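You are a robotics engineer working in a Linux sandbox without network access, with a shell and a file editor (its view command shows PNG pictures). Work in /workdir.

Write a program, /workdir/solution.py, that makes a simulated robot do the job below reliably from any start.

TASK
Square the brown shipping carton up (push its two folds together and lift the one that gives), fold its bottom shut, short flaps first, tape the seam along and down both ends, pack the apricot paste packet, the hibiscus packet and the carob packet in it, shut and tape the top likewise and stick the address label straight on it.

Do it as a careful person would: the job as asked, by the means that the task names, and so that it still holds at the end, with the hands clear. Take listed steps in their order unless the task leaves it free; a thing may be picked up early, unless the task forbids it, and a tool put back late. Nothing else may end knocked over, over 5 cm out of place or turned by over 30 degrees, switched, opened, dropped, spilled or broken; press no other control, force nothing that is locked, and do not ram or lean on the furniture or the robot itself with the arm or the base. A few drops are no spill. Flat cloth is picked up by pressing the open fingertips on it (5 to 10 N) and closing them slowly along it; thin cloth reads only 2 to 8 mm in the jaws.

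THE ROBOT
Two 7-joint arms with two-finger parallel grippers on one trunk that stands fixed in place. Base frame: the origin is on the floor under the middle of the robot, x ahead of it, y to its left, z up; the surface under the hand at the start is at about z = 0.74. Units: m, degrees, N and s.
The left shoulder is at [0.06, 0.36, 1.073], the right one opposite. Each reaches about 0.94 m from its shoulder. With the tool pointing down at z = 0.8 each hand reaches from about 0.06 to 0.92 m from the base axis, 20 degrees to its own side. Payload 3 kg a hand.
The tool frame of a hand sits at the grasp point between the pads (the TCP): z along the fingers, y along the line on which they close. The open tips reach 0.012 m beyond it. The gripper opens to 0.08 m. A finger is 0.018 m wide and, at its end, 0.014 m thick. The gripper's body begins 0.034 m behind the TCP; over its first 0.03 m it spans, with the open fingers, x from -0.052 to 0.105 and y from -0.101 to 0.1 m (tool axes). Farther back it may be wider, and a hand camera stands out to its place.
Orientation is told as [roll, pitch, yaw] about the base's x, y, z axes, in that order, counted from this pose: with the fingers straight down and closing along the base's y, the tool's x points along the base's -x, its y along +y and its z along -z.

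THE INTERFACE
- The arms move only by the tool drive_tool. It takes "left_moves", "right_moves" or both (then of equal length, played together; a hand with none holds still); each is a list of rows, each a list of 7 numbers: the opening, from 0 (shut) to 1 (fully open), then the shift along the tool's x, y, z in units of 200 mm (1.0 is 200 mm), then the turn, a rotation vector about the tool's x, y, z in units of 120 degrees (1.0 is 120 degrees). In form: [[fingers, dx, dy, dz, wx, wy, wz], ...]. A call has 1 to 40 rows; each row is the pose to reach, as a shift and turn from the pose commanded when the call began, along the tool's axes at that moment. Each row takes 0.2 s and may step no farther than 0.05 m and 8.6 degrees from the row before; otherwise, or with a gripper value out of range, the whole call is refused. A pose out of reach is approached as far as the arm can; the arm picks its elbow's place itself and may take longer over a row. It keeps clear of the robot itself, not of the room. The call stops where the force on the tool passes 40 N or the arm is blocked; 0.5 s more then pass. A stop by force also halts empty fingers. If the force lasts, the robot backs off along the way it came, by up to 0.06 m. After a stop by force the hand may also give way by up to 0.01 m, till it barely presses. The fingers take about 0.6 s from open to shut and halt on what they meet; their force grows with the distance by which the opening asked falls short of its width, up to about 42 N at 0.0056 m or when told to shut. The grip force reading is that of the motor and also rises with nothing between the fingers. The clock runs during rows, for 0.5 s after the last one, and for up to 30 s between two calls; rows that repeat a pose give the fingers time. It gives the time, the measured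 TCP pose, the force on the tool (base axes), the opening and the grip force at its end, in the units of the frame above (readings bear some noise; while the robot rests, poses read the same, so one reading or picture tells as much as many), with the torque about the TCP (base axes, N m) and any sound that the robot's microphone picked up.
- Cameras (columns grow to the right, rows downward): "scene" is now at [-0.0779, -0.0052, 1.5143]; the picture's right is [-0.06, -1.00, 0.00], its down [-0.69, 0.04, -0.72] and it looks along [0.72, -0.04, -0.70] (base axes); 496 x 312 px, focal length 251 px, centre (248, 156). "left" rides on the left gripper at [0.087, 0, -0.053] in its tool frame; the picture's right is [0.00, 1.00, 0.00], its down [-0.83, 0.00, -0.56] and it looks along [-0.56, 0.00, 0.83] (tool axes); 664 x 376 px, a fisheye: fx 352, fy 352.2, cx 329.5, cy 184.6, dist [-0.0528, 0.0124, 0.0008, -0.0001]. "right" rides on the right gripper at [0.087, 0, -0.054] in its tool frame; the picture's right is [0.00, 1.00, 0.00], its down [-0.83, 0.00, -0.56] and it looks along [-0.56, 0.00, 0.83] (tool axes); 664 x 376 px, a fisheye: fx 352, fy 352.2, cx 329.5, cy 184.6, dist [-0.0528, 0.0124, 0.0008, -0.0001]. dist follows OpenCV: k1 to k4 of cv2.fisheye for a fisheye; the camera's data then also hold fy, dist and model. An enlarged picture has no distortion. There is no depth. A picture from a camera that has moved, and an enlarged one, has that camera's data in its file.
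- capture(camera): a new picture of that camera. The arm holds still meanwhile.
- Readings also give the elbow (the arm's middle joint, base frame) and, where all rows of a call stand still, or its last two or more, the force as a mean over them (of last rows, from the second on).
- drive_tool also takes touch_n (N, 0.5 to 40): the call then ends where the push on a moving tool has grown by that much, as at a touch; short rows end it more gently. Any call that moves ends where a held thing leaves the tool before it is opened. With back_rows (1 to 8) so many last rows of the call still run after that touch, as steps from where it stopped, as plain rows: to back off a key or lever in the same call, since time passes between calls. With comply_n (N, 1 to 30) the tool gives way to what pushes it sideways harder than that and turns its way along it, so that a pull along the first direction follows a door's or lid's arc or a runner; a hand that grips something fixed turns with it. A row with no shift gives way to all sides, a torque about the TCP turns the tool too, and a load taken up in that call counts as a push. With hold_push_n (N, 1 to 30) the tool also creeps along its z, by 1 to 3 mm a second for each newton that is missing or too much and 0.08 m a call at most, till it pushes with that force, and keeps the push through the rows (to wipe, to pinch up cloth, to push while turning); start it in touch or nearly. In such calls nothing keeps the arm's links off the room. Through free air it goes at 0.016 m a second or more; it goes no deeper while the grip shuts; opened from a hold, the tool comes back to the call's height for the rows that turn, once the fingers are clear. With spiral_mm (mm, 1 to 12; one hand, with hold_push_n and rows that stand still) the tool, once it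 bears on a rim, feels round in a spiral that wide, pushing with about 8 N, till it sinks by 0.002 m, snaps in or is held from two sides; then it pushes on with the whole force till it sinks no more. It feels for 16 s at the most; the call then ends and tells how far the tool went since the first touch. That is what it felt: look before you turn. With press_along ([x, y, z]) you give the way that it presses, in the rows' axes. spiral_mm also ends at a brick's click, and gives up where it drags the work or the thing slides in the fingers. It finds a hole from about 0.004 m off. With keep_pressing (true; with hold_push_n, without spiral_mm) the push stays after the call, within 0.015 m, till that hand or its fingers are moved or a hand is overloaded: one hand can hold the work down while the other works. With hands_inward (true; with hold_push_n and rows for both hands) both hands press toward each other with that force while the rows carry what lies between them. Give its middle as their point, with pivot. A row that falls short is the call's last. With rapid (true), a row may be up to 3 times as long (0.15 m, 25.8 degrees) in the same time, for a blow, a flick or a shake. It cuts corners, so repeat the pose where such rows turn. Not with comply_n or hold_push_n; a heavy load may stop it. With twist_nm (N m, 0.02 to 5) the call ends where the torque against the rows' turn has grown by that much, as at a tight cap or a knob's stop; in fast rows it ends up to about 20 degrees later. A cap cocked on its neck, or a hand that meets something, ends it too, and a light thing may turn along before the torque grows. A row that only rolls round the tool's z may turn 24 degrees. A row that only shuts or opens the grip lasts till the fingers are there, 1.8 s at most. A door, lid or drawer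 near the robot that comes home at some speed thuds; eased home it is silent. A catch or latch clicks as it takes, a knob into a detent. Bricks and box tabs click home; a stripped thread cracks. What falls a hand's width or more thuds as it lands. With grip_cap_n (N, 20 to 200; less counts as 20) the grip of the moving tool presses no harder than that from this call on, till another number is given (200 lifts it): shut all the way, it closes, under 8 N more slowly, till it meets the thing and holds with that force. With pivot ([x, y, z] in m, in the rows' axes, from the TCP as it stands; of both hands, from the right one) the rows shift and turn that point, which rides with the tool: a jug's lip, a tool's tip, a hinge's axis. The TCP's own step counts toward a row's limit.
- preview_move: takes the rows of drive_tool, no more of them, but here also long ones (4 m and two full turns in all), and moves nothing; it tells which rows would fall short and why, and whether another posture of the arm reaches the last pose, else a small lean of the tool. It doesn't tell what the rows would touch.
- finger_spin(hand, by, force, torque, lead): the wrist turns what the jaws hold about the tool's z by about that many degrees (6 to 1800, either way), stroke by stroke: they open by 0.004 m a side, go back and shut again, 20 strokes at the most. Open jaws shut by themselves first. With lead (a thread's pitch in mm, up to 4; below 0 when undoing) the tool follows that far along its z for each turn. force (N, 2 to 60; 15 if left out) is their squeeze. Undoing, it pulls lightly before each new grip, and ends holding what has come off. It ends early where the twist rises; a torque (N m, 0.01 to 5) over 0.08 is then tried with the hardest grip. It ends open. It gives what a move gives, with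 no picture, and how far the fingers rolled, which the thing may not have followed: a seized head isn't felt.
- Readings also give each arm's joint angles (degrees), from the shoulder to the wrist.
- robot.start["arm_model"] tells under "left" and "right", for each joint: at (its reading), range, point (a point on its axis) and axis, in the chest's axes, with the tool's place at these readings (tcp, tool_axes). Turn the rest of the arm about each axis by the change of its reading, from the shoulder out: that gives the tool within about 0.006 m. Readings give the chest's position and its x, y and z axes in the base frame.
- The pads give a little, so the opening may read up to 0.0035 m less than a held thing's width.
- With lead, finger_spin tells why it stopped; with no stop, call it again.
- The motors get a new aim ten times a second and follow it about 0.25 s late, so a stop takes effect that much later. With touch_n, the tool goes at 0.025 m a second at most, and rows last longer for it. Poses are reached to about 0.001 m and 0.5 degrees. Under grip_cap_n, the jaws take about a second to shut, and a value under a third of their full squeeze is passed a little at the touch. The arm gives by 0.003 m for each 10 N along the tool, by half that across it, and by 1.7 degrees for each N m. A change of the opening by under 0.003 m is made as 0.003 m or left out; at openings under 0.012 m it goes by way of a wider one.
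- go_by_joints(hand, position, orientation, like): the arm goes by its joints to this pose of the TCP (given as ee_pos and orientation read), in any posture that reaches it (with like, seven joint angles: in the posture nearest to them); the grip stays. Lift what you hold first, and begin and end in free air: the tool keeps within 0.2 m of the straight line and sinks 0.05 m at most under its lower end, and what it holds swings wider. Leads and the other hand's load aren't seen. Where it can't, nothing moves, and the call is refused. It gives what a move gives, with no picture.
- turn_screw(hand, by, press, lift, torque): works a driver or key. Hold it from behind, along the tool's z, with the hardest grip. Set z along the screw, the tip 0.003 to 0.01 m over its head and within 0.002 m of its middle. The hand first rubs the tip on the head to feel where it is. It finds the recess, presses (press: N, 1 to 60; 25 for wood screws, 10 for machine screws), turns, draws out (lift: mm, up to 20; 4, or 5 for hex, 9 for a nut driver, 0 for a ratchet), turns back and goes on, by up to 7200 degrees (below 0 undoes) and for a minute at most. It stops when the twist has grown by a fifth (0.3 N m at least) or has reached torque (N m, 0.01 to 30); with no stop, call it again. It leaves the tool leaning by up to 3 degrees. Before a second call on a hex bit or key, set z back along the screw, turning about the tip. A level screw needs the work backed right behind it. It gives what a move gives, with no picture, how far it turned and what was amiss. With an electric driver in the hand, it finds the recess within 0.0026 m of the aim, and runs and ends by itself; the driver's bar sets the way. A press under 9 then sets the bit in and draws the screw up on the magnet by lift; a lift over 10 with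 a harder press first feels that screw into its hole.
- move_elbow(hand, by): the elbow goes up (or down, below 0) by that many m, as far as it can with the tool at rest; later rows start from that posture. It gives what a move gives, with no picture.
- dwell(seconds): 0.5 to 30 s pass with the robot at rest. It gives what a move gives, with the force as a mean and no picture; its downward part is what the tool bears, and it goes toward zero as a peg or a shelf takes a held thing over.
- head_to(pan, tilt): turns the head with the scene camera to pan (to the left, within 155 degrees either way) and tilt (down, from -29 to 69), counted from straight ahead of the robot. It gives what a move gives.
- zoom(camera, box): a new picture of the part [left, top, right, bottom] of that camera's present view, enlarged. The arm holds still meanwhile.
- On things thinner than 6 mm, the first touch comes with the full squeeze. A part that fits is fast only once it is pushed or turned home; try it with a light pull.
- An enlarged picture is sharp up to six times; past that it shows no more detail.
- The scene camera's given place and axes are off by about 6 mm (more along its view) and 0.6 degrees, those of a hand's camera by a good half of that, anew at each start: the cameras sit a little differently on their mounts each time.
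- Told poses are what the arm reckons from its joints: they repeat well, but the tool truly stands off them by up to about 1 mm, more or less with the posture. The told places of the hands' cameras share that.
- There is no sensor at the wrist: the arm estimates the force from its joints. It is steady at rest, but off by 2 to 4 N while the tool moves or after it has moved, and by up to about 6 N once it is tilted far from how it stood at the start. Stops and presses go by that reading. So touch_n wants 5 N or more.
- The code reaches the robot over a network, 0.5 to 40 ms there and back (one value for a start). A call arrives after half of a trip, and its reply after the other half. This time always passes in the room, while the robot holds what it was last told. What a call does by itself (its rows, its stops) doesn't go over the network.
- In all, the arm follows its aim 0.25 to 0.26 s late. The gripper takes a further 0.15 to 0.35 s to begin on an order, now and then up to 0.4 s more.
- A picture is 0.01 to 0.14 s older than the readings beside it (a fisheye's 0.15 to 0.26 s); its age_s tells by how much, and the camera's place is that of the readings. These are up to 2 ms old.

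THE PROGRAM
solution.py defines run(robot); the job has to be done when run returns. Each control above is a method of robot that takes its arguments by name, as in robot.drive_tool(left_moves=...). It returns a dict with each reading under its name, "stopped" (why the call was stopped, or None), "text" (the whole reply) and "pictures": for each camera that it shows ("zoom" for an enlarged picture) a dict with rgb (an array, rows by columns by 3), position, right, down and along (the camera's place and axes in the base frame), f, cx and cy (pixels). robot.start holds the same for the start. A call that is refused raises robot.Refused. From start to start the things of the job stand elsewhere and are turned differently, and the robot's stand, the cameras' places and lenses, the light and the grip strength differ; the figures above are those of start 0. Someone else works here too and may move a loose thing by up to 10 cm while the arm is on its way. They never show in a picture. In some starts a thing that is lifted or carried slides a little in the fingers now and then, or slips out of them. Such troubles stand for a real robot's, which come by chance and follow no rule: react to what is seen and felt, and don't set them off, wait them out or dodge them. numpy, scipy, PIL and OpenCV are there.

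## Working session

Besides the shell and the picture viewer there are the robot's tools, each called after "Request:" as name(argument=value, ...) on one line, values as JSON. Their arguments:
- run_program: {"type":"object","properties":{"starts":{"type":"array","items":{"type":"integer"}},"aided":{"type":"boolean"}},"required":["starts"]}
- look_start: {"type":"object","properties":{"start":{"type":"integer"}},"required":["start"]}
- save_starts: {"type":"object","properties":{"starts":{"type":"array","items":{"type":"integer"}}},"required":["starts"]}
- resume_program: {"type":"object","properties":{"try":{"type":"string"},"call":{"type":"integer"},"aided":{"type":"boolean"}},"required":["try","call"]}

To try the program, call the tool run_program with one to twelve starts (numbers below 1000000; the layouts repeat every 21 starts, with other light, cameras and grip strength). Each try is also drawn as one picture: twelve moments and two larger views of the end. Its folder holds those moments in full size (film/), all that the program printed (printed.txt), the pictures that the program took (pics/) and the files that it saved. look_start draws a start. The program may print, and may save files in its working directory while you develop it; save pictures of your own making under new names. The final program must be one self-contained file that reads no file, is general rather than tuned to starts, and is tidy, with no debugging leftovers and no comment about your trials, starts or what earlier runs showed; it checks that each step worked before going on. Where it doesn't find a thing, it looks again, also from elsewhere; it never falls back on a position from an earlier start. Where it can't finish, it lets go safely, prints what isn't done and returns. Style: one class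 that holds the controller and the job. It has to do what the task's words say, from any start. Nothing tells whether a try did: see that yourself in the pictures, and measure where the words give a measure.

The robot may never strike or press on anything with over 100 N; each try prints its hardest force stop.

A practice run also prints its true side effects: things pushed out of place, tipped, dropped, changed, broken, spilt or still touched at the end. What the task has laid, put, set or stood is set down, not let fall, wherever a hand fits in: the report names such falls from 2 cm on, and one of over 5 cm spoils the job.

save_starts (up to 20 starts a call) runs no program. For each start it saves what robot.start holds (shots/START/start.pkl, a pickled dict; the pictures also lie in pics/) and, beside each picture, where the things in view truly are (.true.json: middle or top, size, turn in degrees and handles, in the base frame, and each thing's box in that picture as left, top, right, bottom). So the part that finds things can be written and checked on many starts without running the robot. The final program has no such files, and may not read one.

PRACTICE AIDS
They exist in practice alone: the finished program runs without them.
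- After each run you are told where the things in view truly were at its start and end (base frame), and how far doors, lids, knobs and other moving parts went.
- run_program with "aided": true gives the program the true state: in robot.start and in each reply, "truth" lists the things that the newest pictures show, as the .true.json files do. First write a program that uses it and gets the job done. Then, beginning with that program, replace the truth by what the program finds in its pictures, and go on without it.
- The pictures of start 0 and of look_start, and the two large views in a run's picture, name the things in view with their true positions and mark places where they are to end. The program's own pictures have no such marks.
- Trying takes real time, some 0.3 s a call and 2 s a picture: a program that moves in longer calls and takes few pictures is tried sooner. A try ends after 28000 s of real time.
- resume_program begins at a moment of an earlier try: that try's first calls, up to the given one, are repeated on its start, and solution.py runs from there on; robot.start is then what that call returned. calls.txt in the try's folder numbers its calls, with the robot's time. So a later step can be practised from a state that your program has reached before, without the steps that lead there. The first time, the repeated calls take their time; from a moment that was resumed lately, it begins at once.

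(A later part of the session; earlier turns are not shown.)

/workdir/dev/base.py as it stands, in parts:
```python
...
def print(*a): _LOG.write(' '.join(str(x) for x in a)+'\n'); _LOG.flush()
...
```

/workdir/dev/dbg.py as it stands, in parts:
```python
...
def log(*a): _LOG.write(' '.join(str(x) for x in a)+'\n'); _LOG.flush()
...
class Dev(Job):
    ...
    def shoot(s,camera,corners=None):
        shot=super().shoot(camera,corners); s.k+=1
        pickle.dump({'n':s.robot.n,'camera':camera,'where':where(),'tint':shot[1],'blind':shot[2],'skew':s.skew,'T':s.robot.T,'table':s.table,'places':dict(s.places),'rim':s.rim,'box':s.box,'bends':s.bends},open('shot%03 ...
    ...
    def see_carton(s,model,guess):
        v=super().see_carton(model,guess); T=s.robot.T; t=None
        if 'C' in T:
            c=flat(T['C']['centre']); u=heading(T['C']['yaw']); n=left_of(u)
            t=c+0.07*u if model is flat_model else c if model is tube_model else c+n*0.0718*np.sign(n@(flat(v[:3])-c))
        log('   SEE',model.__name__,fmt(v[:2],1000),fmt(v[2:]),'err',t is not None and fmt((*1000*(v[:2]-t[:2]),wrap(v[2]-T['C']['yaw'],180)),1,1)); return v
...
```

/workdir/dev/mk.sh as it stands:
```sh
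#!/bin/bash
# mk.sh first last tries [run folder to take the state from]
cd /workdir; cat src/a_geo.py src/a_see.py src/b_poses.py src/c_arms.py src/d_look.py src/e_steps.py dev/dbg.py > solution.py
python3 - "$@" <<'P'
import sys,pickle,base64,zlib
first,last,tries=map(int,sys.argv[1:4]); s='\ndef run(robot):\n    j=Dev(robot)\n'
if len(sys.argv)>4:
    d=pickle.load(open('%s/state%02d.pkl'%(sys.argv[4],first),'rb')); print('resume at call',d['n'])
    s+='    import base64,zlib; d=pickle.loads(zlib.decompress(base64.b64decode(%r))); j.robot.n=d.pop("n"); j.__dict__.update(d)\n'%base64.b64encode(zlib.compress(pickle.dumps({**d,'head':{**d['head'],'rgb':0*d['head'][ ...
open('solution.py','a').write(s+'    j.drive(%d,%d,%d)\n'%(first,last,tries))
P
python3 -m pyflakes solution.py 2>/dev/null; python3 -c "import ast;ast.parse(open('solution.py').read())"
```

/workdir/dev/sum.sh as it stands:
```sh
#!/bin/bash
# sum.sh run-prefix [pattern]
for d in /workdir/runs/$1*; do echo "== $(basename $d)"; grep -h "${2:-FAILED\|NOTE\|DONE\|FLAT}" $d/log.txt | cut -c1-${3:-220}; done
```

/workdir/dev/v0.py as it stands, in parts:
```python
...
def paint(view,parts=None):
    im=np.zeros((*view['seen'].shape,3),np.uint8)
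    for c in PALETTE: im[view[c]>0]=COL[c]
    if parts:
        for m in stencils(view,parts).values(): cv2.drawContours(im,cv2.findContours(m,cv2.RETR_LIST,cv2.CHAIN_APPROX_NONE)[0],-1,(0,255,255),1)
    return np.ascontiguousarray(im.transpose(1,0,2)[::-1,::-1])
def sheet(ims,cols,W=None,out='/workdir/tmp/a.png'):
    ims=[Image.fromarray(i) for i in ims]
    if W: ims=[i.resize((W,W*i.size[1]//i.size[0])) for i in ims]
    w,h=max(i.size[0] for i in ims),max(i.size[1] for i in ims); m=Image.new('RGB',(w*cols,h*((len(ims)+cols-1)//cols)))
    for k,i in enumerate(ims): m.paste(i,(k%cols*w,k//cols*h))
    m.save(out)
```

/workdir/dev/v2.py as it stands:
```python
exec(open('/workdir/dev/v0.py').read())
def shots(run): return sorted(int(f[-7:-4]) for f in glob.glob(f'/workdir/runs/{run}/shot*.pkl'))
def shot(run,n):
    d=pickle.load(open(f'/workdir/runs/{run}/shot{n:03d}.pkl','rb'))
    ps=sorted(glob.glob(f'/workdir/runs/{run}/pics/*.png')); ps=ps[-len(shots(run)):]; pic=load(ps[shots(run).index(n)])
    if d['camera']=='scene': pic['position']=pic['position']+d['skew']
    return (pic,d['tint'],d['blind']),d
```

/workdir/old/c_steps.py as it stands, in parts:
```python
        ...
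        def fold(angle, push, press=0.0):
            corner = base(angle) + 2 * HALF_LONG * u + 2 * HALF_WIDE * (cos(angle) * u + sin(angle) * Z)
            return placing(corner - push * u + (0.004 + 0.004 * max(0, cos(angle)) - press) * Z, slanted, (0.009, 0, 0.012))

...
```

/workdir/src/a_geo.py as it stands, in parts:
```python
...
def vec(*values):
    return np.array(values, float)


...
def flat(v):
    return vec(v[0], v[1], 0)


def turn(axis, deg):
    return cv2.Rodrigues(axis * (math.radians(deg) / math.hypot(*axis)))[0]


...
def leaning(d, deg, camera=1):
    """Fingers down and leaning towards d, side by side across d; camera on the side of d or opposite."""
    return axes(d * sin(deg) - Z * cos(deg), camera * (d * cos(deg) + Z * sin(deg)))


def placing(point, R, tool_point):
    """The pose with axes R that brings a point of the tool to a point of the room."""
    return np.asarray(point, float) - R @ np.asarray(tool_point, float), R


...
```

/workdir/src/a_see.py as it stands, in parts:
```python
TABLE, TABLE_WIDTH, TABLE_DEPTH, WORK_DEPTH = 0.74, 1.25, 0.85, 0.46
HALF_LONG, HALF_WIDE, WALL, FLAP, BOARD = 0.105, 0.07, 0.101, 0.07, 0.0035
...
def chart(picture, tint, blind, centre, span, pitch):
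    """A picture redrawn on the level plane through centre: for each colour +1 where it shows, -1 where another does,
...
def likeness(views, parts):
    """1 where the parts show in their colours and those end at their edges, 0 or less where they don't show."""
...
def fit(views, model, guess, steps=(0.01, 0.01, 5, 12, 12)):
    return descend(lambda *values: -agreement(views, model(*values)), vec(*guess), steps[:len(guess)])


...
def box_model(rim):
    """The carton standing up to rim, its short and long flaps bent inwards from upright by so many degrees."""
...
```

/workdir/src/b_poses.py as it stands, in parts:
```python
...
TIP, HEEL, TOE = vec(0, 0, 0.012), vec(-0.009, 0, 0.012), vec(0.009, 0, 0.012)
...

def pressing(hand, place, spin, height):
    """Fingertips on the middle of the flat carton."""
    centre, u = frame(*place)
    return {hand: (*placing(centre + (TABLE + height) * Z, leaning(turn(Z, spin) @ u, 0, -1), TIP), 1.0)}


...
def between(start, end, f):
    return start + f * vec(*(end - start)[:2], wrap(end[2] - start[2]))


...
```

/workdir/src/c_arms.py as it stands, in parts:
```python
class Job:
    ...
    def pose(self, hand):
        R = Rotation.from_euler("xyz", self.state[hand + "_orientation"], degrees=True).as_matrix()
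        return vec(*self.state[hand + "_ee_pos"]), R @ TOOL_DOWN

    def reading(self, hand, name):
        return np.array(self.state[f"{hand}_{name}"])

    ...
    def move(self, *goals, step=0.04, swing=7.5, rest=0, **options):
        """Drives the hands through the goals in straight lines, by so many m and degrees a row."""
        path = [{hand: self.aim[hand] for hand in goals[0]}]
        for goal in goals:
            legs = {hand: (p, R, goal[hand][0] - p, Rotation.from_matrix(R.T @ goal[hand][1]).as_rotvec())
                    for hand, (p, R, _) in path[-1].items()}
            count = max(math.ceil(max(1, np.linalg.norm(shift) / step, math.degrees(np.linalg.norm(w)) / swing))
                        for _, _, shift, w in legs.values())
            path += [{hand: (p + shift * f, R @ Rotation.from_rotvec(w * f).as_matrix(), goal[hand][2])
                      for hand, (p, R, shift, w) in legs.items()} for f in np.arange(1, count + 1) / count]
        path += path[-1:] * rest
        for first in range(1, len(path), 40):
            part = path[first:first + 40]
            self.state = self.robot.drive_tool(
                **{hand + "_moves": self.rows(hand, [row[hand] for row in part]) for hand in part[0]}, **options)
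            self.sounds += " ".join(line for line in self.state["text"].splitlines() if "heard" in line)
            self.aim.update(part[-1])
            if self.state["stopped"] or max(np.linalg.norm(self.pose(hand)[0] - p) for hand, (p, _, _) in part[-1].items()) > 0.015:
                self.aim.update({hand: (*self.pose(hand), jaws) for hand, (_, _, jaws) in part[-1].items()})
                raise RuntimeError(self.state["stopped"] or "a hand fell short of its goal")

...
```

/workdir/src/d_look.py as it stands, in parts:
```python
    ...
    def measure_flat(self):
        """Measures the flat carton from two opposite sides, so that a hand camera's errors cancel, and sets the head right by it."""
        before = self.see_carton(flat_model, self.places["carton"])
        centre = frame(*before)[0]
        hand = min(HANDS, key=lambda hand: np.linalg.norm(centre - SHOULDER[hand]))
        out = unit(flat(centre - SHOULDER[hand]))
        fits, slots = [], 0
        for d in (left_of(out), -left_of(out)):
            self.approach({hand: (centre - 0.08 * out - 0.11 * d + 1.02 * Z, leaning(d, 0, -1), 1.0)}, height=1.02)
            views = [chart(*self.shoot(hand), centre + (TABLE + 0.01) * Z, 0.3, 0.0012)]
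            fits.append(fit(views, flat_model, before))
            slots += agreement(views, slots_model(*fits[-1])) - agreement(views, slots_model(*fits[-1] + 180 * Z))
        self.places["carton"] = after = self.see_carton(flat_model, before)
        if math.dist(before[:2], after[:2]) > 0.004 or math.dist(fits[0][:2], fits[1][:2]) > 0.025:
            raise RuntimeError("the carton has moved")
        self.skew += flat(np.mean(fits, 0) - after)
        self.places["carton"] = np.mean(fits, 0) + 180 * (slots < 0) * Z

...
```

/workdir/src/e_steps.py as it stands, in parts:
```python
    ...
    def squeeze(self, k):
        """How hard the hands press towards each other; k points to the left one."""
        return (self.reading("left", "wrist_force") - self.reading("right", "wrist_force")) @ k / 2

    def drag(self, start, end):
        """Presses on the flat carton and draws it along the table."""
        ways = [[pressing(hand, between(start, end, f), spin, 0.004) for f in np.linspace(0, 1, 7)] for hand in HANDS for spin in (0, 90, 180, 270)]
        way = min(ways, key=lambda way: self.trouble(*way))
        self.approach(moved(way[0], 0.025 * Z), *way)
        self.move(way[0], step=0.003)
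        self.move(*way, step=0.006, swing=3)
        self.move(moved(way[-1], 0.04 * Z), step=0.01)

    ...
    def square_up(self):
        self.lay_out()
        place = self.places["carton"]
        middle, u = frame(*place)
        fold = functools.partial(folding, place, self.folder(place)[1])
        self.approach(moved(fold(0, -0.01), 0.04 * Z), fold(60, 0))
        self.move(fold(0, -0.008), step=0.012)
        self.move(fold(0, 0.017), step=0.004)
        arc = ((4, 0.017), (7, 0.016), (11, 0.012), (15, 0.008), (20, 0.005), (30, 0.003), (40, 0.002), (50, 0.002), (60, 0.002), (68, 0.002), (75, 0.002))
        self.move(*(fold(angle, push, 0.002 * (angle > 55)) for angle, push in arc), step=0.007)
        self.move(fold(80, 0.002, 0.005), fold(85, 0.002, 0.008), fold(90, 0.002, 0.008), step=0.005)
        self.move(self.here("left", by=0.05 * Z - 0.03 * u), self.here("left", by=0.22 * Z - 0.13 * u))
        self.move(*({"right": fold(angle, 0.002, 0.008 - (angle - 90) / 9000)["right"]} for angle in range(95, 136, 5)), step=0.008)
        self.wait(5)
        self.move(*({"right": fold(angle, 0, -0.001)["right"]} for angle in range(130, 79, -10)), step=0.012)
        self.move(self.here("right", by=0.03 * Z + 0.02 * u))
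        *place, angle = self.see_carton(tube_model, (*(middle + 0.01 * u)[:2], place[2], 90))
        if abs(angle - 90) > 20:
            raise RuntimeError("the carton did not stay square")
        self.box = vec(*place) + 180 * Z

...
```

```bash
cd /workdir && python3 - <<'E'
def sub(p,a,b):
    s=open(p).read(); assert s.count(a)==1,(p,a,s.count(a)); open(p,'w').write(s.replace(a,b))
sub('src/c_arms.py','''            if self.state["stopped"] or max(np.linalg.norm(self.pose(hand)[0] - p) for hand, (p, _, _) in part[-1].items()) > 0.015:
''','''            if self.state["stopped"] or any(math.dist(self.pose(hand)[0], p) > 0.012 + 0.0008 * math.hypot(*self.reading(hand, "wrist_force"))
                                            for hand, (p, _, _) in part[-1].items()):
''')
sub('src/d_look.py','math.dist(before[:2], after[:2]) > 0.004','math.dist(before[:2], after[:2]) > 0.012')
sub('src/d_look.py','flat(np.mean(fits, 0) - after)','flat(np.mean(fits, 0) - (before + after) / 2)')
sub('src/b_poses.py','def pressing(hand, place, spin, height):','def pressing(hand, place, spin, lean):')
sub('src/b_poses.py','''placing(centre + (TABLE + height) * Z, leaning(turn(Z, spin) @ u, 0, -1), TIP)''','''placing(centre + (TABLE + 0.004) * Z, leaning(turn(Z, spin) @ u, lean, -1), TOE if lean else TIP)''')
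sub('src/e_steps.py','''ways = [[pressing(hand, between(start, end, f), spin, 0.004) for f in np.linspace(0, 1, 7)] for hand in HANDS for spin in (0, 90, 180, 270)]''',
'''ways = [[pressing(hand, between(start, end, f), spin, lean) for f in np.linspace(0, 1, 7)]
                for hand in HANDS for spin in (0, 90, 180, 270) for lean in (0, 25)]''')
sub('src/e_steps.py','''        self.move(fold(0, 0.017), step=0.004)
        arc = ((4, 0.017), (7, 0.016), (11, 0.012), (15, 0.008), (20, 0.005), (30, 0.003), (40, 0.002), (50, 0.002), (60, 0.002), (68, 0.002), (75, 0.002))
        self.move(*(fold(angle, push, 0.002 * (angle > 55)) for angle, push in arc), step=0.007)
''','''        free, push = self.squeeze(-u), 0.008
        for _ in range(6):
            self.move(fold(0, push), step=0.004)
            missing = 30 - self.squeeze(-u) + free
            if missing < 2:
                break
            push += min(0.006, 0.00045 * missing)
        else:
            raise RuntimeError("the hands did not meet the carton's folds")
        arc = ((4, 1), (7, 0.94), (11, 0.7), (15, 0.47), (20, 0.3), (30, 0.18), (40, 0), (50, 0), (60, 0), (68, 0), (75, 0))
        self.move(*(fold(angle, max(0.002, share * push), 0.002 * (angle > 55)) for angle, share in arc), step=0.007)
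''')
E
python3 - <<'E'
exec(open('/workdir/src/a_geo.py').read())
R=leaning(X,25,-1); print(R, R@vec(0.009,0,0.012), R@vec(-0.009,0,0.012))
E
dev/mk.sh 0 99 1
```

```text
[[-0.90630779 -0.          0.42261826]
 [-0.          1.          0.        ]
 [-0.42261826  0.         -0.90630779]] [-0.00308535  0.         -0.01467926] [ 0.01322819  0.         -0.00707213]
```

Request:
run_program(starts=[0,2,4], aided=true)

```text
start 0: the program ran to its end; ended at 90 s after 41 calls; force stops 0; side effects: none; picture: runs/044_start0/film.png
truly, at the start (base frame, m): brown shipping carton middle [0.688, 0.038, 0.742], turned -85.0 degrees; apricot paste packet middle [0.73, 0.441, 0.759], turned -1.0 degrees; brown shipping carton inside top [0.643, 0.034, 0.813], turned -85.0 degrees; hibiscus packet middle [0.729, 0.356, 0.764], turned -1.0 degrees; carob packet middle [0.727, 0.271, 0.762], turned -1.0 degrees; address label middle [0.637, -0.451, 0.815], turned -73.0 degrees; brown shipping carton back wall middle [0.7, -0.102, 0.751], turned to 178.0 degrees (shut 90.0, open 0.0); brown shipping carton back bottom flap middle [0.614, -0.109, 0.751], turned to 0.0 degrees (shut 90.0, open 0.0); brown shipping carton back top flap middle [0.786, -0.094, 0.751], turned to 0.0 degrees (shut 90.0, open 0.0); packet tray middle [0.729, 0.356, 0.746], turned -91.0 degrees; brown shipping carton front bottom flap middle [0.602, 0.03, 0.742], turned to 0.0 degrees (shut 90.0, open 0.0); brown shipping carton left wall middle [0.685, 0.073, 0.748], turned to 2.0 degrees (shut 90.0, open 0.0); brown shipping carton front top flap middle [0.774, 0.045, 0.742], turned to 0.0 degrees (shut 90.0, open 0.0); brown shipping carton left bottom flap middle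 [0.603, 0.066, 0.748], turned to 0.0 degrees (shut 90.0, open 0.0); label feeder middle [0.662, -0.443, 0.777], turned -73.0 degrees; brown shipping carton left top flap middle [0.767, 0.08, 0.748], turned to 0.0 degrees (shut 90.0, open 0.0)
truly, at the end (base frame, m): brown shipping carton middle [0.679, 0.104, 0.742], turned -85.0 degrees; apricot paste packet middle [0.73, 0.441, 0.759], turned -1.0 degrees; brown shipping carton inside top [0.634, 0.1, 0.813], turned -85.0 degrees; hibiscus packet middle [0.729, 0.356, 0.764], turned -1.0 degrees; carob packet middle [0.727, 0.271, 0.762], turned -1.0 degrees; address label middle [0.637, -0.451, 0.815], turned -73.0 degrees; brown shipping carton left bottom flap middle [0.591, 0.16, 0.8], turned to 0.0 degrees (shut 90.0, open 0.0); brown shipping carton back bottom flap middle [0.6, 0.01, 0.856], turned to 0.0 degrees (shut 90.0, open 0.0); brown shipping carton left wall middle [0.673, 0.167, 0.8], turned to 51.8 degrees (shut 90.0, open 0.0); brown shipping carton back wall middle [0.686, 0.018, 0.856], turned to 128.2 degrees (shut 90.0, open 0.0); brown shipping carton right bottom flap middle [0.61, -0.052, 0.797], turned to -0.0 degrees (shut 90.0, open 0.0); label feeder middle [0.662, -0.443, 0.777], turned -73.0 degrees; brown shipping carton front bottom flap middle [0.593, 0.096, 0.742], turned to 0.2 degrees (shut 90.0, open 0.0); brown shipping carton left top flap middle [0.755, 0.174, 0.8], turned to 0.7 degrees (shut 90.0, open 0.0)
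truly, parts that move: brown shipping carton back wall turns from 90 (shut) to 0 (open) degrees: 178 at the start, 89.6 to 178 on the way, 128.2 at the end; brown shipping carton back bottom flap turns from 90 (shut) to 0 (open) degrees: 0 at the start, 0 to 0 on the way, 0 at the end; brown shipping carton back top flap turns from 90 (shut) to 0 (open) degrees: 0 at the start, 0 to 0 on the way, 0 at the end; brown shipping carton front bottom flap turns from 90 (shut) to 0 (open) degrees: 0 at the start, 0 to 0.2 on the way, 0.2 at the end; brown shipping carton left wall turns from 90 (shut) to 0 (open) degrees: 2 at the start, 2 to 90.4 on the way, 51.8 at the end; brown shipping carton front top flap turns from 90 (shut) to 0 (open) degrees: 0 at the start, 0 to 0.1 on the way, 0.1 at the end; brown shipping carton left bottom flap turns from 90 (shut) to 0 (open) degrees: 0 at the start, 0 to 0 on the way, 0 at the end; brown shipping carton left top flap turns from 90 (shut) to 0 (open) degrees: 0 at the start, 0 to 0.7 on the way, 0.7 at the end
FAILED 2 square the carton up the carton does not have the shape that it should

start 2: the program ran to its end; ended at 117 s after 59 calls; force stops 0; side effects: none; picture: runs/044_start2/film.png
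truly, at the start (base frame, m): brown shipping carton middle [0.753, 0.003, 0.742], turned -89.0 degrees; apricot paste packet middle [0.663, 0.355, 0.759], turned 5.0 degrees; brown shipping carton inside top [0.708, 0.002, 0.813], turned -89.0 degrees; hibiscus packet middle [0.67, 0.27, 0.764], turned 5.0 degrees; carob packet middle [0.677, 0.185, 0.762], turned 5.0 degrees; address label middle [0.703, -0.332, 0.815], turned -114.0 degrees; packet tray middle [0.67, 0.27, 0.746], turned -85.0 degrees; brown shipping carton back bottom flap middle [0.669, -0.138, 0.751], turned to 0.0 degrees (shut 90.0, open 0.0); label feeder middle [0.727, -0.342, 0.777], turned -114.0 degrees; brown shipping carton back wall middle [0.755, -0.137, 0.751], turned to 178.0 degrees (shut 90.0, open 0.0); brown shipping carton front bottom flap middle [0.666, 0.002, 0.742], turned to 0.0 degrees (shut 90.0, open 0.0); brown shipping carton left bottom flap middle [0.67, 0.037, 0.748], turned to 0.0 degrees (shut 90.0, open 0.0); red tape gun middle [0.871, 0.351, 0.769], turned -93.0 degrees; brown shipping carton left wall middle [0.752, 0.038, 0.748], turned to 2.0 degrees (shut 90.0, open 0.0); brown shipping carton back top flap middle [0.841, -0.135, 0.751], turned to 0.0 degrees (shut 90.0, open 0.0); brown shipping carton left top flap middle [0.834, 0.04, 0.748], turned to 0.0 degrees (shut 90.0, open 0.0)
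truly, at the end (base frame, m): brown shipping carton middle [0.81, 0.009, 0.742], turned -83.0 degrees; apricot paste packet middle [0.663, 0.355, 0.759], turned 5.0 degrees; brown shipping carton inside top [0.766, 0.003, 0.813], turned -83.0 degrees; hibiscus packet middle [0.67, 0.27, 0.764], turned 5.0 degrees; carob packet middle [0.677, 0.185, 0.762], turned 5.0 degrees; address label middle [0.703, -0.332, 0.815], turned -114.0 degrees; brown shipping carton left bottom flap middle [0.717, 0.089, 0.812], turned to 0.0 degrees (shut 90.0, open 0.0); brown shipping carton back bottom flap middle [0.728, -0.033, 0.882], turned to 0.0 degrees (shut 90.0, open 0.0); packet tray middle [0.67, 0.27, 0.746], turned -85.0 degrees; brown shipping carton left wall middle [0.799, 0.099, 0.812], turned to 77.2 degrees (shut 90.0, open 0.0); brown shipping carton back wall middle [0.814, -0.022, 0.882], turned to 102.8 degrees (shut 90.0, open 0.0); brown shipping carton left top flap middle [0.881, 0.109, 0.812], turned to 0.0 degrees (shut 90.0, open 0.0); brown shipping carton front bottom flap middle [0.724, -0.002, 0.742], turned to 0.1 degrees (shut 90.0, open 0.0); brown shipping carton back top flap middle [0.9, -0.012, 0.882], turned to 0.0 degrees (shut 90.0, open 0.0); red tape gun middle [0.872, 0.352, 0.769], turned -92.0 degrees; brown shipping carton right bottom flap middle [0.743, -0.123, 0.811], turned to -0.0 degrees (shut 90.0, open 0.0)
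truly, parts that move: brown shipping carton back bottom flap turns from 90 (shut) to 0 (open) degrees: 0 at the start, 0 to 0 on the way, 0 at the end; brown shipping carton back wall turns from 90 (shut) to 0 (open) degrees: 178 at the start, 54.9 to 178 on the way, 102.8 at the end; brown shipping carton front bottom flap turns from 90 (shut) to 0 (open) degrees: 0 at the start, 0 to 0.1 on the way, 0.1 at the end; brown shipping carton left bottom flap turns from 90 (shut) to 0 (open) degrees: 0 at the start, 0 to 0 on the way, 0 at the end; brown shipping carton left wall turns from 90 (shut) to 0 (open) degrees: 2 at the start, 2 to 125.1 on the way, 77.2 at the end; brown shipping carton back top flap turns from 90 (shut) to 0 (open) degrees: 0 at the start, 0 to 0 on the way, 0 at the end; brown shipping carton left top flap turns from 90 (shut) to 0 (open) degrees: 0 at the start, 0 to 0 on the way, 0 at the end; brown shipping carton right bottom flap turns from 90 (shut) to 0 (open) degrees: -0 at the start, -0 to -0 on the way, -0 at the end
FAILED 3 stand it on its top the left arm found no way: it found no way there; nothing moved

start 4: the program ran to its end; ended at 101 s after 51 calls; force stops 0; side effects: parcel right is still touched; parcel left is still touched; picture: runs/044_start4/film.png
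truly, at the start (base frame, m): brown shipping carton middle [0.562, 0.435, 0.742], turned -45.0 degrees; apricot paste packet middle [0.277, 0.714, 0.759], turned 42.0 degrees; brown shipping carton inside top [0.53, 0.404, 0.813], turned -45.0 degrees; hibiscus packet middle [0.334, 0.651, 0.764], turned 42.0 degrees; carob packet middle [0.391, 0.588, 0.762], turned 42.0 degrees; address label middle [0.824, 0.167, 0.815], turned -58.0 degrees; brown shipping carton left bottom flap middle [0.479, 0.402, 0.748], turned to 0.0 degrees (shut 90.0, open 0.0); packet tray middle [0.334, 0.651, 0.746], turned -48.0 degrees; brown shipping carton left wall middle [0.537, 0.46, 0.748], turned to 2.0 degrees (shut 90.0, open 0.0); brown shipping carton front bottom flap middle [0.501, 0.374, 0.742], turned to 0.0 degrees (shut 90.0, open 0.0); brown shipping carton left top flap middle [0.595, 0.519, 0.748], turned to 0.0 degrees (shut 90.0, open 0.0); brown shipping carton front top flap middle [0.623, 0.497, 0.742], turned to 0.0 degrees (shut 90.0, open 0.0); red tape gun middle [0.459, 0.831, 0.769], turned -59.0 degrees; brown shipping carton back bottom flap middle [0.6, 0.275, 0.751], turned to 0.0 degrees (shut 90.0, open 0.0); brown shipping carton right bottom flap middle [0.628, 0.253, 0.744], turned to -0.0 degrees (shut 90.0, open 0.0); brown shipping carton back wall middle [0.661, 0.337, 0.751], turned to 178.0 degrees (shut 90.0, open 0.0)
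truly, at the end (base frame, m): brown shipping carton middle [0.668, 0.472, 0.742], turned -117.0 degrees; apricot paste packet middle [0.277, 0.714, 0.759], turned 42.0 degrees; brown shipping carton inside top [0.628, 0.492, 0.813], turned -117.0 degrees; hibiscus packet middle [0.334, 0.651, 0.764], turned 42.0 degrees; carob packet middle [0.391, 0.588, 0.762], turned 42.0 degrees; address label middle [0.824, 0.167, 0.815], turned -58.0 degrees; brown shipping carton left wall middle [0.684, 0.504, 0.748], turned to 2.0 degrees (shut 90.0, open 0.0); brown shipping carton right wall middle [0.589, 0.316, 0.744], turned to 2.0 degrees (shut 90.0, open 0.0); brown shipping carton left bottom flap middle [0.61, 0.541, 0.748], turned to 0.0 degrees (shut 90.0, open 0.0); brown shipping carton left top flap middle [0.757, 0.467, 0.748], turned to 0.0 degrees (shut 90.0, open 0.0); brown shipping carton front bottom flap middle [0.591, 0.511, 0.742], turned to 0.1 degrees (shut 90.0, open 0.0); brown shipping carton front top flap middle [0.745, 0.434, 0.742], turned to 0.1 degrees (shut 90.0, open 0.0); brown shipping carton right bottom flap middle [0.516, 0.353, 0.744], turned to 0.0 degrees (shut 90.0, open 0.0); brown shipping carton back wall middle [0.605, 0.347, 0.75], turned to 178.0 degrees (shut 90.0, open 0.0); brown shipping carton right top flap middle [0.663, 0.279, 0.744], turned to -0.0 degrees (shut 90.0, open 0.0); brown shipping carton back bottom flap middle [0.528, 0.386, 0.75], turned to 0.0 degrees (shut 90.0, open 0.0)
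truly, parts that move: brown shipping carton left bottom flap turns from 90 (shut) to 0 (open) degrees: 0 at the start, 0 to 0 on the way, 0 at the end; brown shipping carton left wall turns from 90 (shut) to 0 (open) degrees: 2 at the start, 2 to 2 on the way, 2 at the end; brown shipping carton front bottom flap turns from 90 (shut) to 0 (open) degrees: 0 at the start, 0 to 0.1 on the way, 0.1 at the end; brown shipping carton left top flap turns from 90 (shut) to 0 (open) degrees: 0 at the start, 0 to 0 on the way, 0 at the end; brown shipping carton front top flap turns from 90 (shut) to 0 (open) degrees: 0 at the start, 0 to 0.1 on the way, 0.1 at the end; brown shipping carton back bottom flap turns from 90 (shut) to 0 (open) degrees: 0 at the start, 0 to 0 on the way, 0 at the end; brown shipping carton right bottom flap turns from 90 (shut) to 0 (open) degrees: -0 at the start, -0 to -0 on the way, 0 at the end; brown shipping carton back wall turns from 90 (shut) to 0 (open) degrees: 178 at the start, 178 to 178 on the way, 178 at the end
FAILED 2 square the carton up the hands did not meet the carton's folds
```

```bash
cd /workdir; dev/sum.sh 044 "FAILED\|NOTE\|DONE\|FLAT\|STEP\|SEE\|PLAN"
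```

```text
== 044_start0
STEP 0 find the things at call 0 t=0 skew [0 0 0]
   PLAN bench_cost [682 -1 90] [0.0 0.0 0.0 0.0]
   PLAN dock_cost [688 28 25] [0.0 0.1 0.3 0.2 0.3 0.2]
STEP 1 measure the carton at call 10 t=8 skew [0 0 0]
   SEE flat_model [698 -33] [96] err [4.0 -1.4 0.6]
   SEE flat_model [698 -33] [96] err [3.7 -1.7 0.5]
   FLAT [691 -35 276] skew [-7.1 -2.1 0.0] err [-3.2 -3.7 1.2]
STEP 2 square the carton up at call 22 t=40 skew [-7 -2 0]
   SEE flat_model [691 -35] [276] err [-3.3 -3.5 0.7]
   PLAN squaring_cost [695 -57 -88] [0.3 0.0 0.1 0.0]
FAILED 2 RuntimeError('the carton does not have the shape that it should') | see_carton:798 < see_carton:1221 < square_up:893 < drive:1237
== 044_start2
STEP 0 find the things at call 0 t=0 skew [0 0 0]
   PLAN bench_cost [705 7 89] [0.0 0.0 0.0 2.0]
   PLAN dock_cost [685 6 24] [0.2 0.2 0.3 0.2 0.3 0.7]
STEP 1 measure the carton at call 10 t=9 skew [0 0 0]
   SEE flat_model [764 -59] [92] err [10.3 8.4 1.4]
   SEE flat_model [765 -59] [92] err [11.3 8.1 1.3]
   FLAT [755 -68 271] skew [-10.2 -9.5 0.0] err [0.6 -1.2 -0.5]
STEP 2 square the carton up at call 24 t=43 skew [-10 -9 0]
   SEE flat_model [755 -69] [272] err [0.5 -1.6 1.3]
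   PLAN squaring_cost [819 -46 -84] [0.7 0.0 3.5 0.2]
   SEE flat_model [820 -44] [-83] err [2.2 0.2 1.5]
   SEE tube_model [801 -10] [6 80] err [-9.1 -19.3 88.5]
STEP 3 stand it on its top at call 57 t=115 skew [-10 -9 0]
FAILED 3 RuntimeError('the left arm found no way: it found no way there; nothing moved') | swing_to:607 < approach:623 < tumble:901 < stand_up:911 < drive:1237
== 044_start4
STEP 0 find the things at call 0 t=0 skew [0 0 0]
   PLAN bench_cost [596 345 93] [0.4 0.1 0.1 1.6]
   PLAN dock_cost [543 356 16] [7.2 9.2 3.0 2.6 0.2 2.0]
STEP 1 measure the carton at call 10 t=8 skew [0 0 0]
   SEE flat_model [602 379] [135] err [-9.8 -6.8 0.0]
   SEE flat_model [604 382] [136] err [-7.2 -3.6 0.9]
   FLAT [613 387 316] skew [10.2 6.2 0.0] err [1.7 1.0 0.6]
STEP 2 square the carton up at call 22 t=38 skew [10 6 0]
   SEE flat_model [614 386] [316] err [2.6 0.8 0.9]
   PLAN squaring_cost [618 381 -118] [0.9 4.5 1.8 10.7]
   SEE flat_model [615 377] [-109] err [-4.8 -12.1 0.4]
   SEE flat_model [619 381] [-117] err [-7.2 -11.0 0.3]
FAILED 2 RuntimeError("the hands did not meet the carton's folds") | square_up:884 < drive:1237
```

```bash
cd /workdir && cat > dev/lg.sh <<'E'
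#!/bin/bash
# lg.sh run from to : calls from..to without pictures, joint angles kept only with Q=1
awk -v a=$2 -v b=${3:-9999} '/^#/{n=substr($1,2)+0} n>=a && n<=b' /workdir/runs/$1/log.txt | grep -v " dw ||.*shoot\|shoot.* dw\| ca ||\| zo ||" | sed 's/see_carton.see_carton/see/; s/\([a-z_]*\)\.\1/\1/' | if [ -z "$Q" ]; then sed 's/ q\[[^]]*\]//g'; else cat; fi | if [ -z "$T" ]; then sed 's/ T\[[^]]*\]//g'; else cat; fi | cut -c1-260
E
chmod +x dev/lg.sh; dev/lg.sh 044_start0 26; echo; dev/lg.sh 044_start2 38; echo; dev/lg.sh 044_start4 24 | grep -v swing_to
```

```text
#26 t52 square_upapproach dr | L[672 157 794] F[0 -0 2] o56.0 | R[710 -230 799] F[0 1 -1] o56.0 || lw=2
#27 t54 square_up dr | L[673 154 754] F[-0 -1 1] o56.0 | R[709 -228 758] F[0 -2 0] o56.0 || lw=2
#28 t55 square_up dr | L[675 146 753] F[-3 13 1] o56.1 | R[710 -221 759] F[3 -14 -1] o55.9 || lw=2
#29 t56 square_up dr | L[676 146 753] F[-5 23 3] o56.1 | R[710 -221 759] F[3 -24 -1] o55.9 || lw=2
#30 t57 square_up dr | L[676 146 753] F[-5 29 4] o56.1 | R[710 -221 759] F[3 -29 -2] o55.9 || lw=2
#31 t63 square_up dr | L[681 73 756] F[1 3 -1] o56.0 | R[707 -197 888] F[-0 -4 1] o56.0 || lw=77
#32 t65 square_up dr | L[679 93 757] F[1 3 -0] o56.0 | R[704 -162 892] F[-1 -4 16] o56.0 || lw=90
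#33 t68 square_up dr | L[666 222 976] F[-1 1 -1] o56.0 || lw=90
#34 t72 square_up dr | R[694 -64 845] F[-1 -2 -0] o56.0 || lw=65
#35 t78 square_upwait dw || lw=65
#36 t81 square_up dr | R[706 -187 892] F[-1 0 -1] o56.0 || lw=52
#37 t82 square_up dr | R[708 -206 922] F[1 -0 -2] o56.0 || lw=52
#38 t84 square_upsee.park.rise dr | L[665 222 1070] F[-1 0 -0] o56.0 | R[708 -207 1071] F[-1 0 -1] o56.0 || lw=52
#39 t87 square_upsee.park.swing_to go | L[466 251 1123] F[2 -0 -1] o56.0 || lw=52
#40 t90 square_upsee.park.swing_to go | R[473 -287 1123] F[0 -0 -1] o56.0 || lw=52
FAILED 2 RuntimeError('the carton does not have the shape that it should') | see_carton:798 < see_carton:1221 < square_up:893 < drive:1237

#38 t73 square_upapproach.swing_to go | R[655 -229 1144] F[0 -2 1] o79.9 || lw=2 C[812 26 742] y-85 t0
#39 t75 square_upapproach.swing_to go | R[803 -244 1070] F[-2 -0 0] o79.9 || lw=2 C[812 26 742] y-85 t0
#40 t77 square_upapproach dr | L[798 151 792] F[-2 2 -2] o55.9 | R[842 -239 799] F[1 -1 -1] o55.9 || lw=2 C[812 26 742] y-85 t0
#41 t78 square_up dr | L[799 149 753] F[-2 1 -0] o55.9 | R[843 -236 758] F[-1 -1 0] o55.9 || lw=2 C[812 26 742] y-85 t0
#42 t80 square_up dr | L[801 139 753] F[-4 12 3] o56.6 | R[843 -228 760] F[3 -12 0] o56.2 || lw=2 C[813 26 742] y-85 t0
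#43 t81 square_up dr | L[802 139 753] F[-8 22 4] o57.0 | R[844 -228 760] F[5 -22 1] o56.6 || lw=2 C[813 26 742] y-85 t0
#44 t82 square_up dr | L[803 138 753] F[-9 29 4] o57.0 | R[844 -228 761] F[6 -28 -0] o56.6 || lw=3 C[814 26 742] y-85 t0
#45 t88 square_up dr | L[809 68 755] F[-2 6 -2] o56.2 | R[840 -206 888] F[1 -7 4] o56.2 || lw=76 C[819 -52 745] y-85 t2
#46 t90 square_up dr | L[807 87 756] F[-3 4 -2] o55.9 | R[837 -172 892] F[1 -8 12] o55.9 || lw=88 C[818 -48 742] y-84 t0
#47 t92 square_up dr | L[791 214 976] F[-0 1 -0] o55.9 || lw=88 C[818 -48 742] y-84 t0
#48 t96 square_up dr | R[824 -72 846] F[0 -4 2] o55.9 || lw=125 C[813 -17 742] y-83 t0
#49 t102 square_upwait dw || lw=125 C[813 -17 742] y-83 t0
#50 t105 square_up dr | R[838 -196 892] F[-0 -2 1] o55.9 || lw=77 C[810 9 742] y-83 t0
#51 t106 square_up dr | R[840 -214 921] F[-0 -1 1] o55.9 || lw=77 C[810 9 742] y-83 t0
#52 t107 square_upsee.park.rise dr | L[792 214 1069] F[-0 1 -3] o55.9 | R[800 -223 1070] F[-1 -1 -1] o55.9 || lw=77 C[810 9 742] y-83 t0
#53 t109 square_upsee.park.swing_to go | L[644 228 1121] F[0 2 -3] o55.9 || lw=77 C[810 9 742] y-83 t0
#54 t111 square_upsee.park.swing_to go | L[474 288 1123] F[-1 2 -0] o55.9 || lw=77 C[810 9 742] y-83 t0
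#55 t113 square_upsee.park.swing_to go | R[649 -210 1139] F[2 -1 -0] o55.9 ||  C[810 9 742] y-83 t0
#56 t115 square_upsee.park.swing_to go | R[465 -252 1124] F[2 -0 -0] o55.9 ||  C[810 9 742] y-83 t0
   SEE tube_model [801 -10] [6 80] err [-91 -19.3 88.5]
STEP 3 stand it on its top at call 57 t=115 skew [-10 -9 0]
#58 t117 stand_uptumble.approach.swing_to go | L[607 207 1070] F[-0 -1 -1] o55.9 || lw=77 C[810 9 742] y-83 t0
#59 stand_uptumble.approach.swing_to go_by_joints REFUSED it found no way there; nothing moved
FAILED 3 RuntimeError('the left arm found no way: it found no way there; nothing moved') | swing_to:607 < approach:623 < tumble:901 < stand_up:911 < drive:1237

#26 t48 square_uplay_out.drag.approach dr | L[614 387 781] F[0 0 1] o80.1 || lw=2 C[562 435 742] y-45 t0
#27 t51 square_uplay_out.drag dr | L[615 387 765] F[-4 2 17] o80.1 || lw=2 C[562 435 742] y-45 t0
#28 t58 square_uplay_out.drag dr | L[621 381 765] F[1 -2 18] o79.6 || lw=2 C[644 454 742] y-109 t0
#29 t59 square_uplay_out.drag dr | L[618 382 796] F[1 1 -3] o80.1 || lw=2 C[643 455 742] y-109 t0
#30 t61 square_uplay_out.see.park.rise dr | L[617 381 1070] F[-0 -0 -1] o80.1 || lw=2 C[643 455 742] y-109 t0
   SEE flat_model [615 377] [-109] err [-48 -12.1 0.4]
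#34 t72 square_uplay_out.drag.approach dr | L[613 373 784] F[-0 -1 0] o80.1 || lw=2 rw=2 C[643 455 742] y-109 t0
#35 t74 square_uplay_out.drag dr | L[614 374 767] F[-5 -1 17] o79.7 || lw=2 rw=2 C[644 455 742] y-109 t0
#36 t76 square_uplay_out.drag dr | L[618 378 767] F[1 -3 17] o79.7 || lw=2 rw=2 C[658 454 742] y-117 t0
#37 t77 square_uplay_out.drag dr | L[615 378 798] F[2 -1 -2] o80.1 || lw=2 rw=2 C[658 454 742] y-117 t0
#38 t79 square_uplay_out.see.park.rise dr | L[616 379 1071] F[1 -0 -1] o80.1 || lw=2 rw=2 C[658 454 742] y-117 t0
   SEE flat_model [619 381] [-117] err [-72 -11.0 0.3]
#44 t94 square_upapproach dr | L[706 553 792] F[-0 -1 -1] o55.9 | R[533 207 798] F[0 -0 -1] o55.9 || lw=2 rw=2 C[658 454 742] y-117 t0
#45 t95 square_up dr | L[706 552 760] F[-5 -0 13] o55.9 | R[533 209 758] F[-0 -0 1] o55.9 || lw=2 rw=2 C[658 454 742] y-118 t0
#46 t96 square_up dr | L[700 542 760] F[5 9 12] o55.9 | R[540 219 758] F[-6 -11 2] o55.9 || lw=2 rw=2 C[655 447 742] y-117 t0
#47 t97 square_up dr | L[698 537 761] F[3 10 11] o56.1 | R[543 225 758] F[-5 -13 2] o55.9 || lw=2 rw=2 C[658 452 742] y-117 t0
#48 t98 square_up dr | L[696 532 761] F[4 10 12] o56.1 | R[546 229 757] F[-6 -14 3] o55.9 || lw=2 rw=2 C[660 457 742] y-117 t0
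#49 t99 square_up dr | L[693 527 761] F[4 11 12] o55.9 | R[548 234 757] F[-6 -15 1] o55.9 || lw=2 rw=2 C[663 462 742] y-117 t0
#50 t100 square_up dr | L[691 522 762] F[7 11 13] o56.1 | R[551 240 756] F[-6 -17 3] o55.9 || lw=2 rw=2 C[665 467 742] y-117 t0
#51 t101 square_up dr | L[688 516 762] F[5 12 12] o55.9 | R[553 245 756] F[-6 -15 1] o55.9 || lw=2 rw=2 C[668 472 742] y-117 t0
FAILED 2 RuntimeError("the hands did not meet the carton's folds") | square_up:884 < drive:1237
```

```bash
cd /workdir && cat > dev/t27.py <<'E'
# t27 run:shot:model:guess ...   shows the zoom and the fit
exec(open('/workdir/dev/v2.py').read())
ims=[]
for a in sys.argv[1:]:
    run,n,m,g=a.split(':'); n=int(n); n=shots(run)[n] if n<0 else n; s,d=shot(run,n); g=vec(*map(float,g.split(',')))
    model={'flat':flat_model,'tube':tube_model,'box':box_model(d['rim']),'low':box_model(TABLE+WALL+BOARD)}[m]
    v=[chart(*s,vec(*g[:2],TABLE+0.08),0.36,0.0016)]; p=fit(v,model,g); print(run,n,p,'like %.2f'%likeness(v,model(*p)))
    ims+=[np.array(Image.fromarray(s[0]['rgb']).resize((560,450))),paint(v[0],model(*p))]
sheet(ims,4)
E
python3 dev/t27.py 044_start4:-1:flat:0.62,0.38,-117 044_start2:-1:tube:0.81,0.0,-83,90 044_start0:-1:tube:0.69,-0.04,-85,90 044_start4:22:flat:0.61,0.38,135
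```

```text
044_start4 40 [   0.619    0.38  -117.212] like 0.55
044_start2 57 [  0.813   0.008 -82.832  77.735] like 0.75
044_start0 41 [  0.683  -0.008 -86.256 127.333] like 0.26
044_start4 22 [  0.604   0.379 134.646] like 0.85
```

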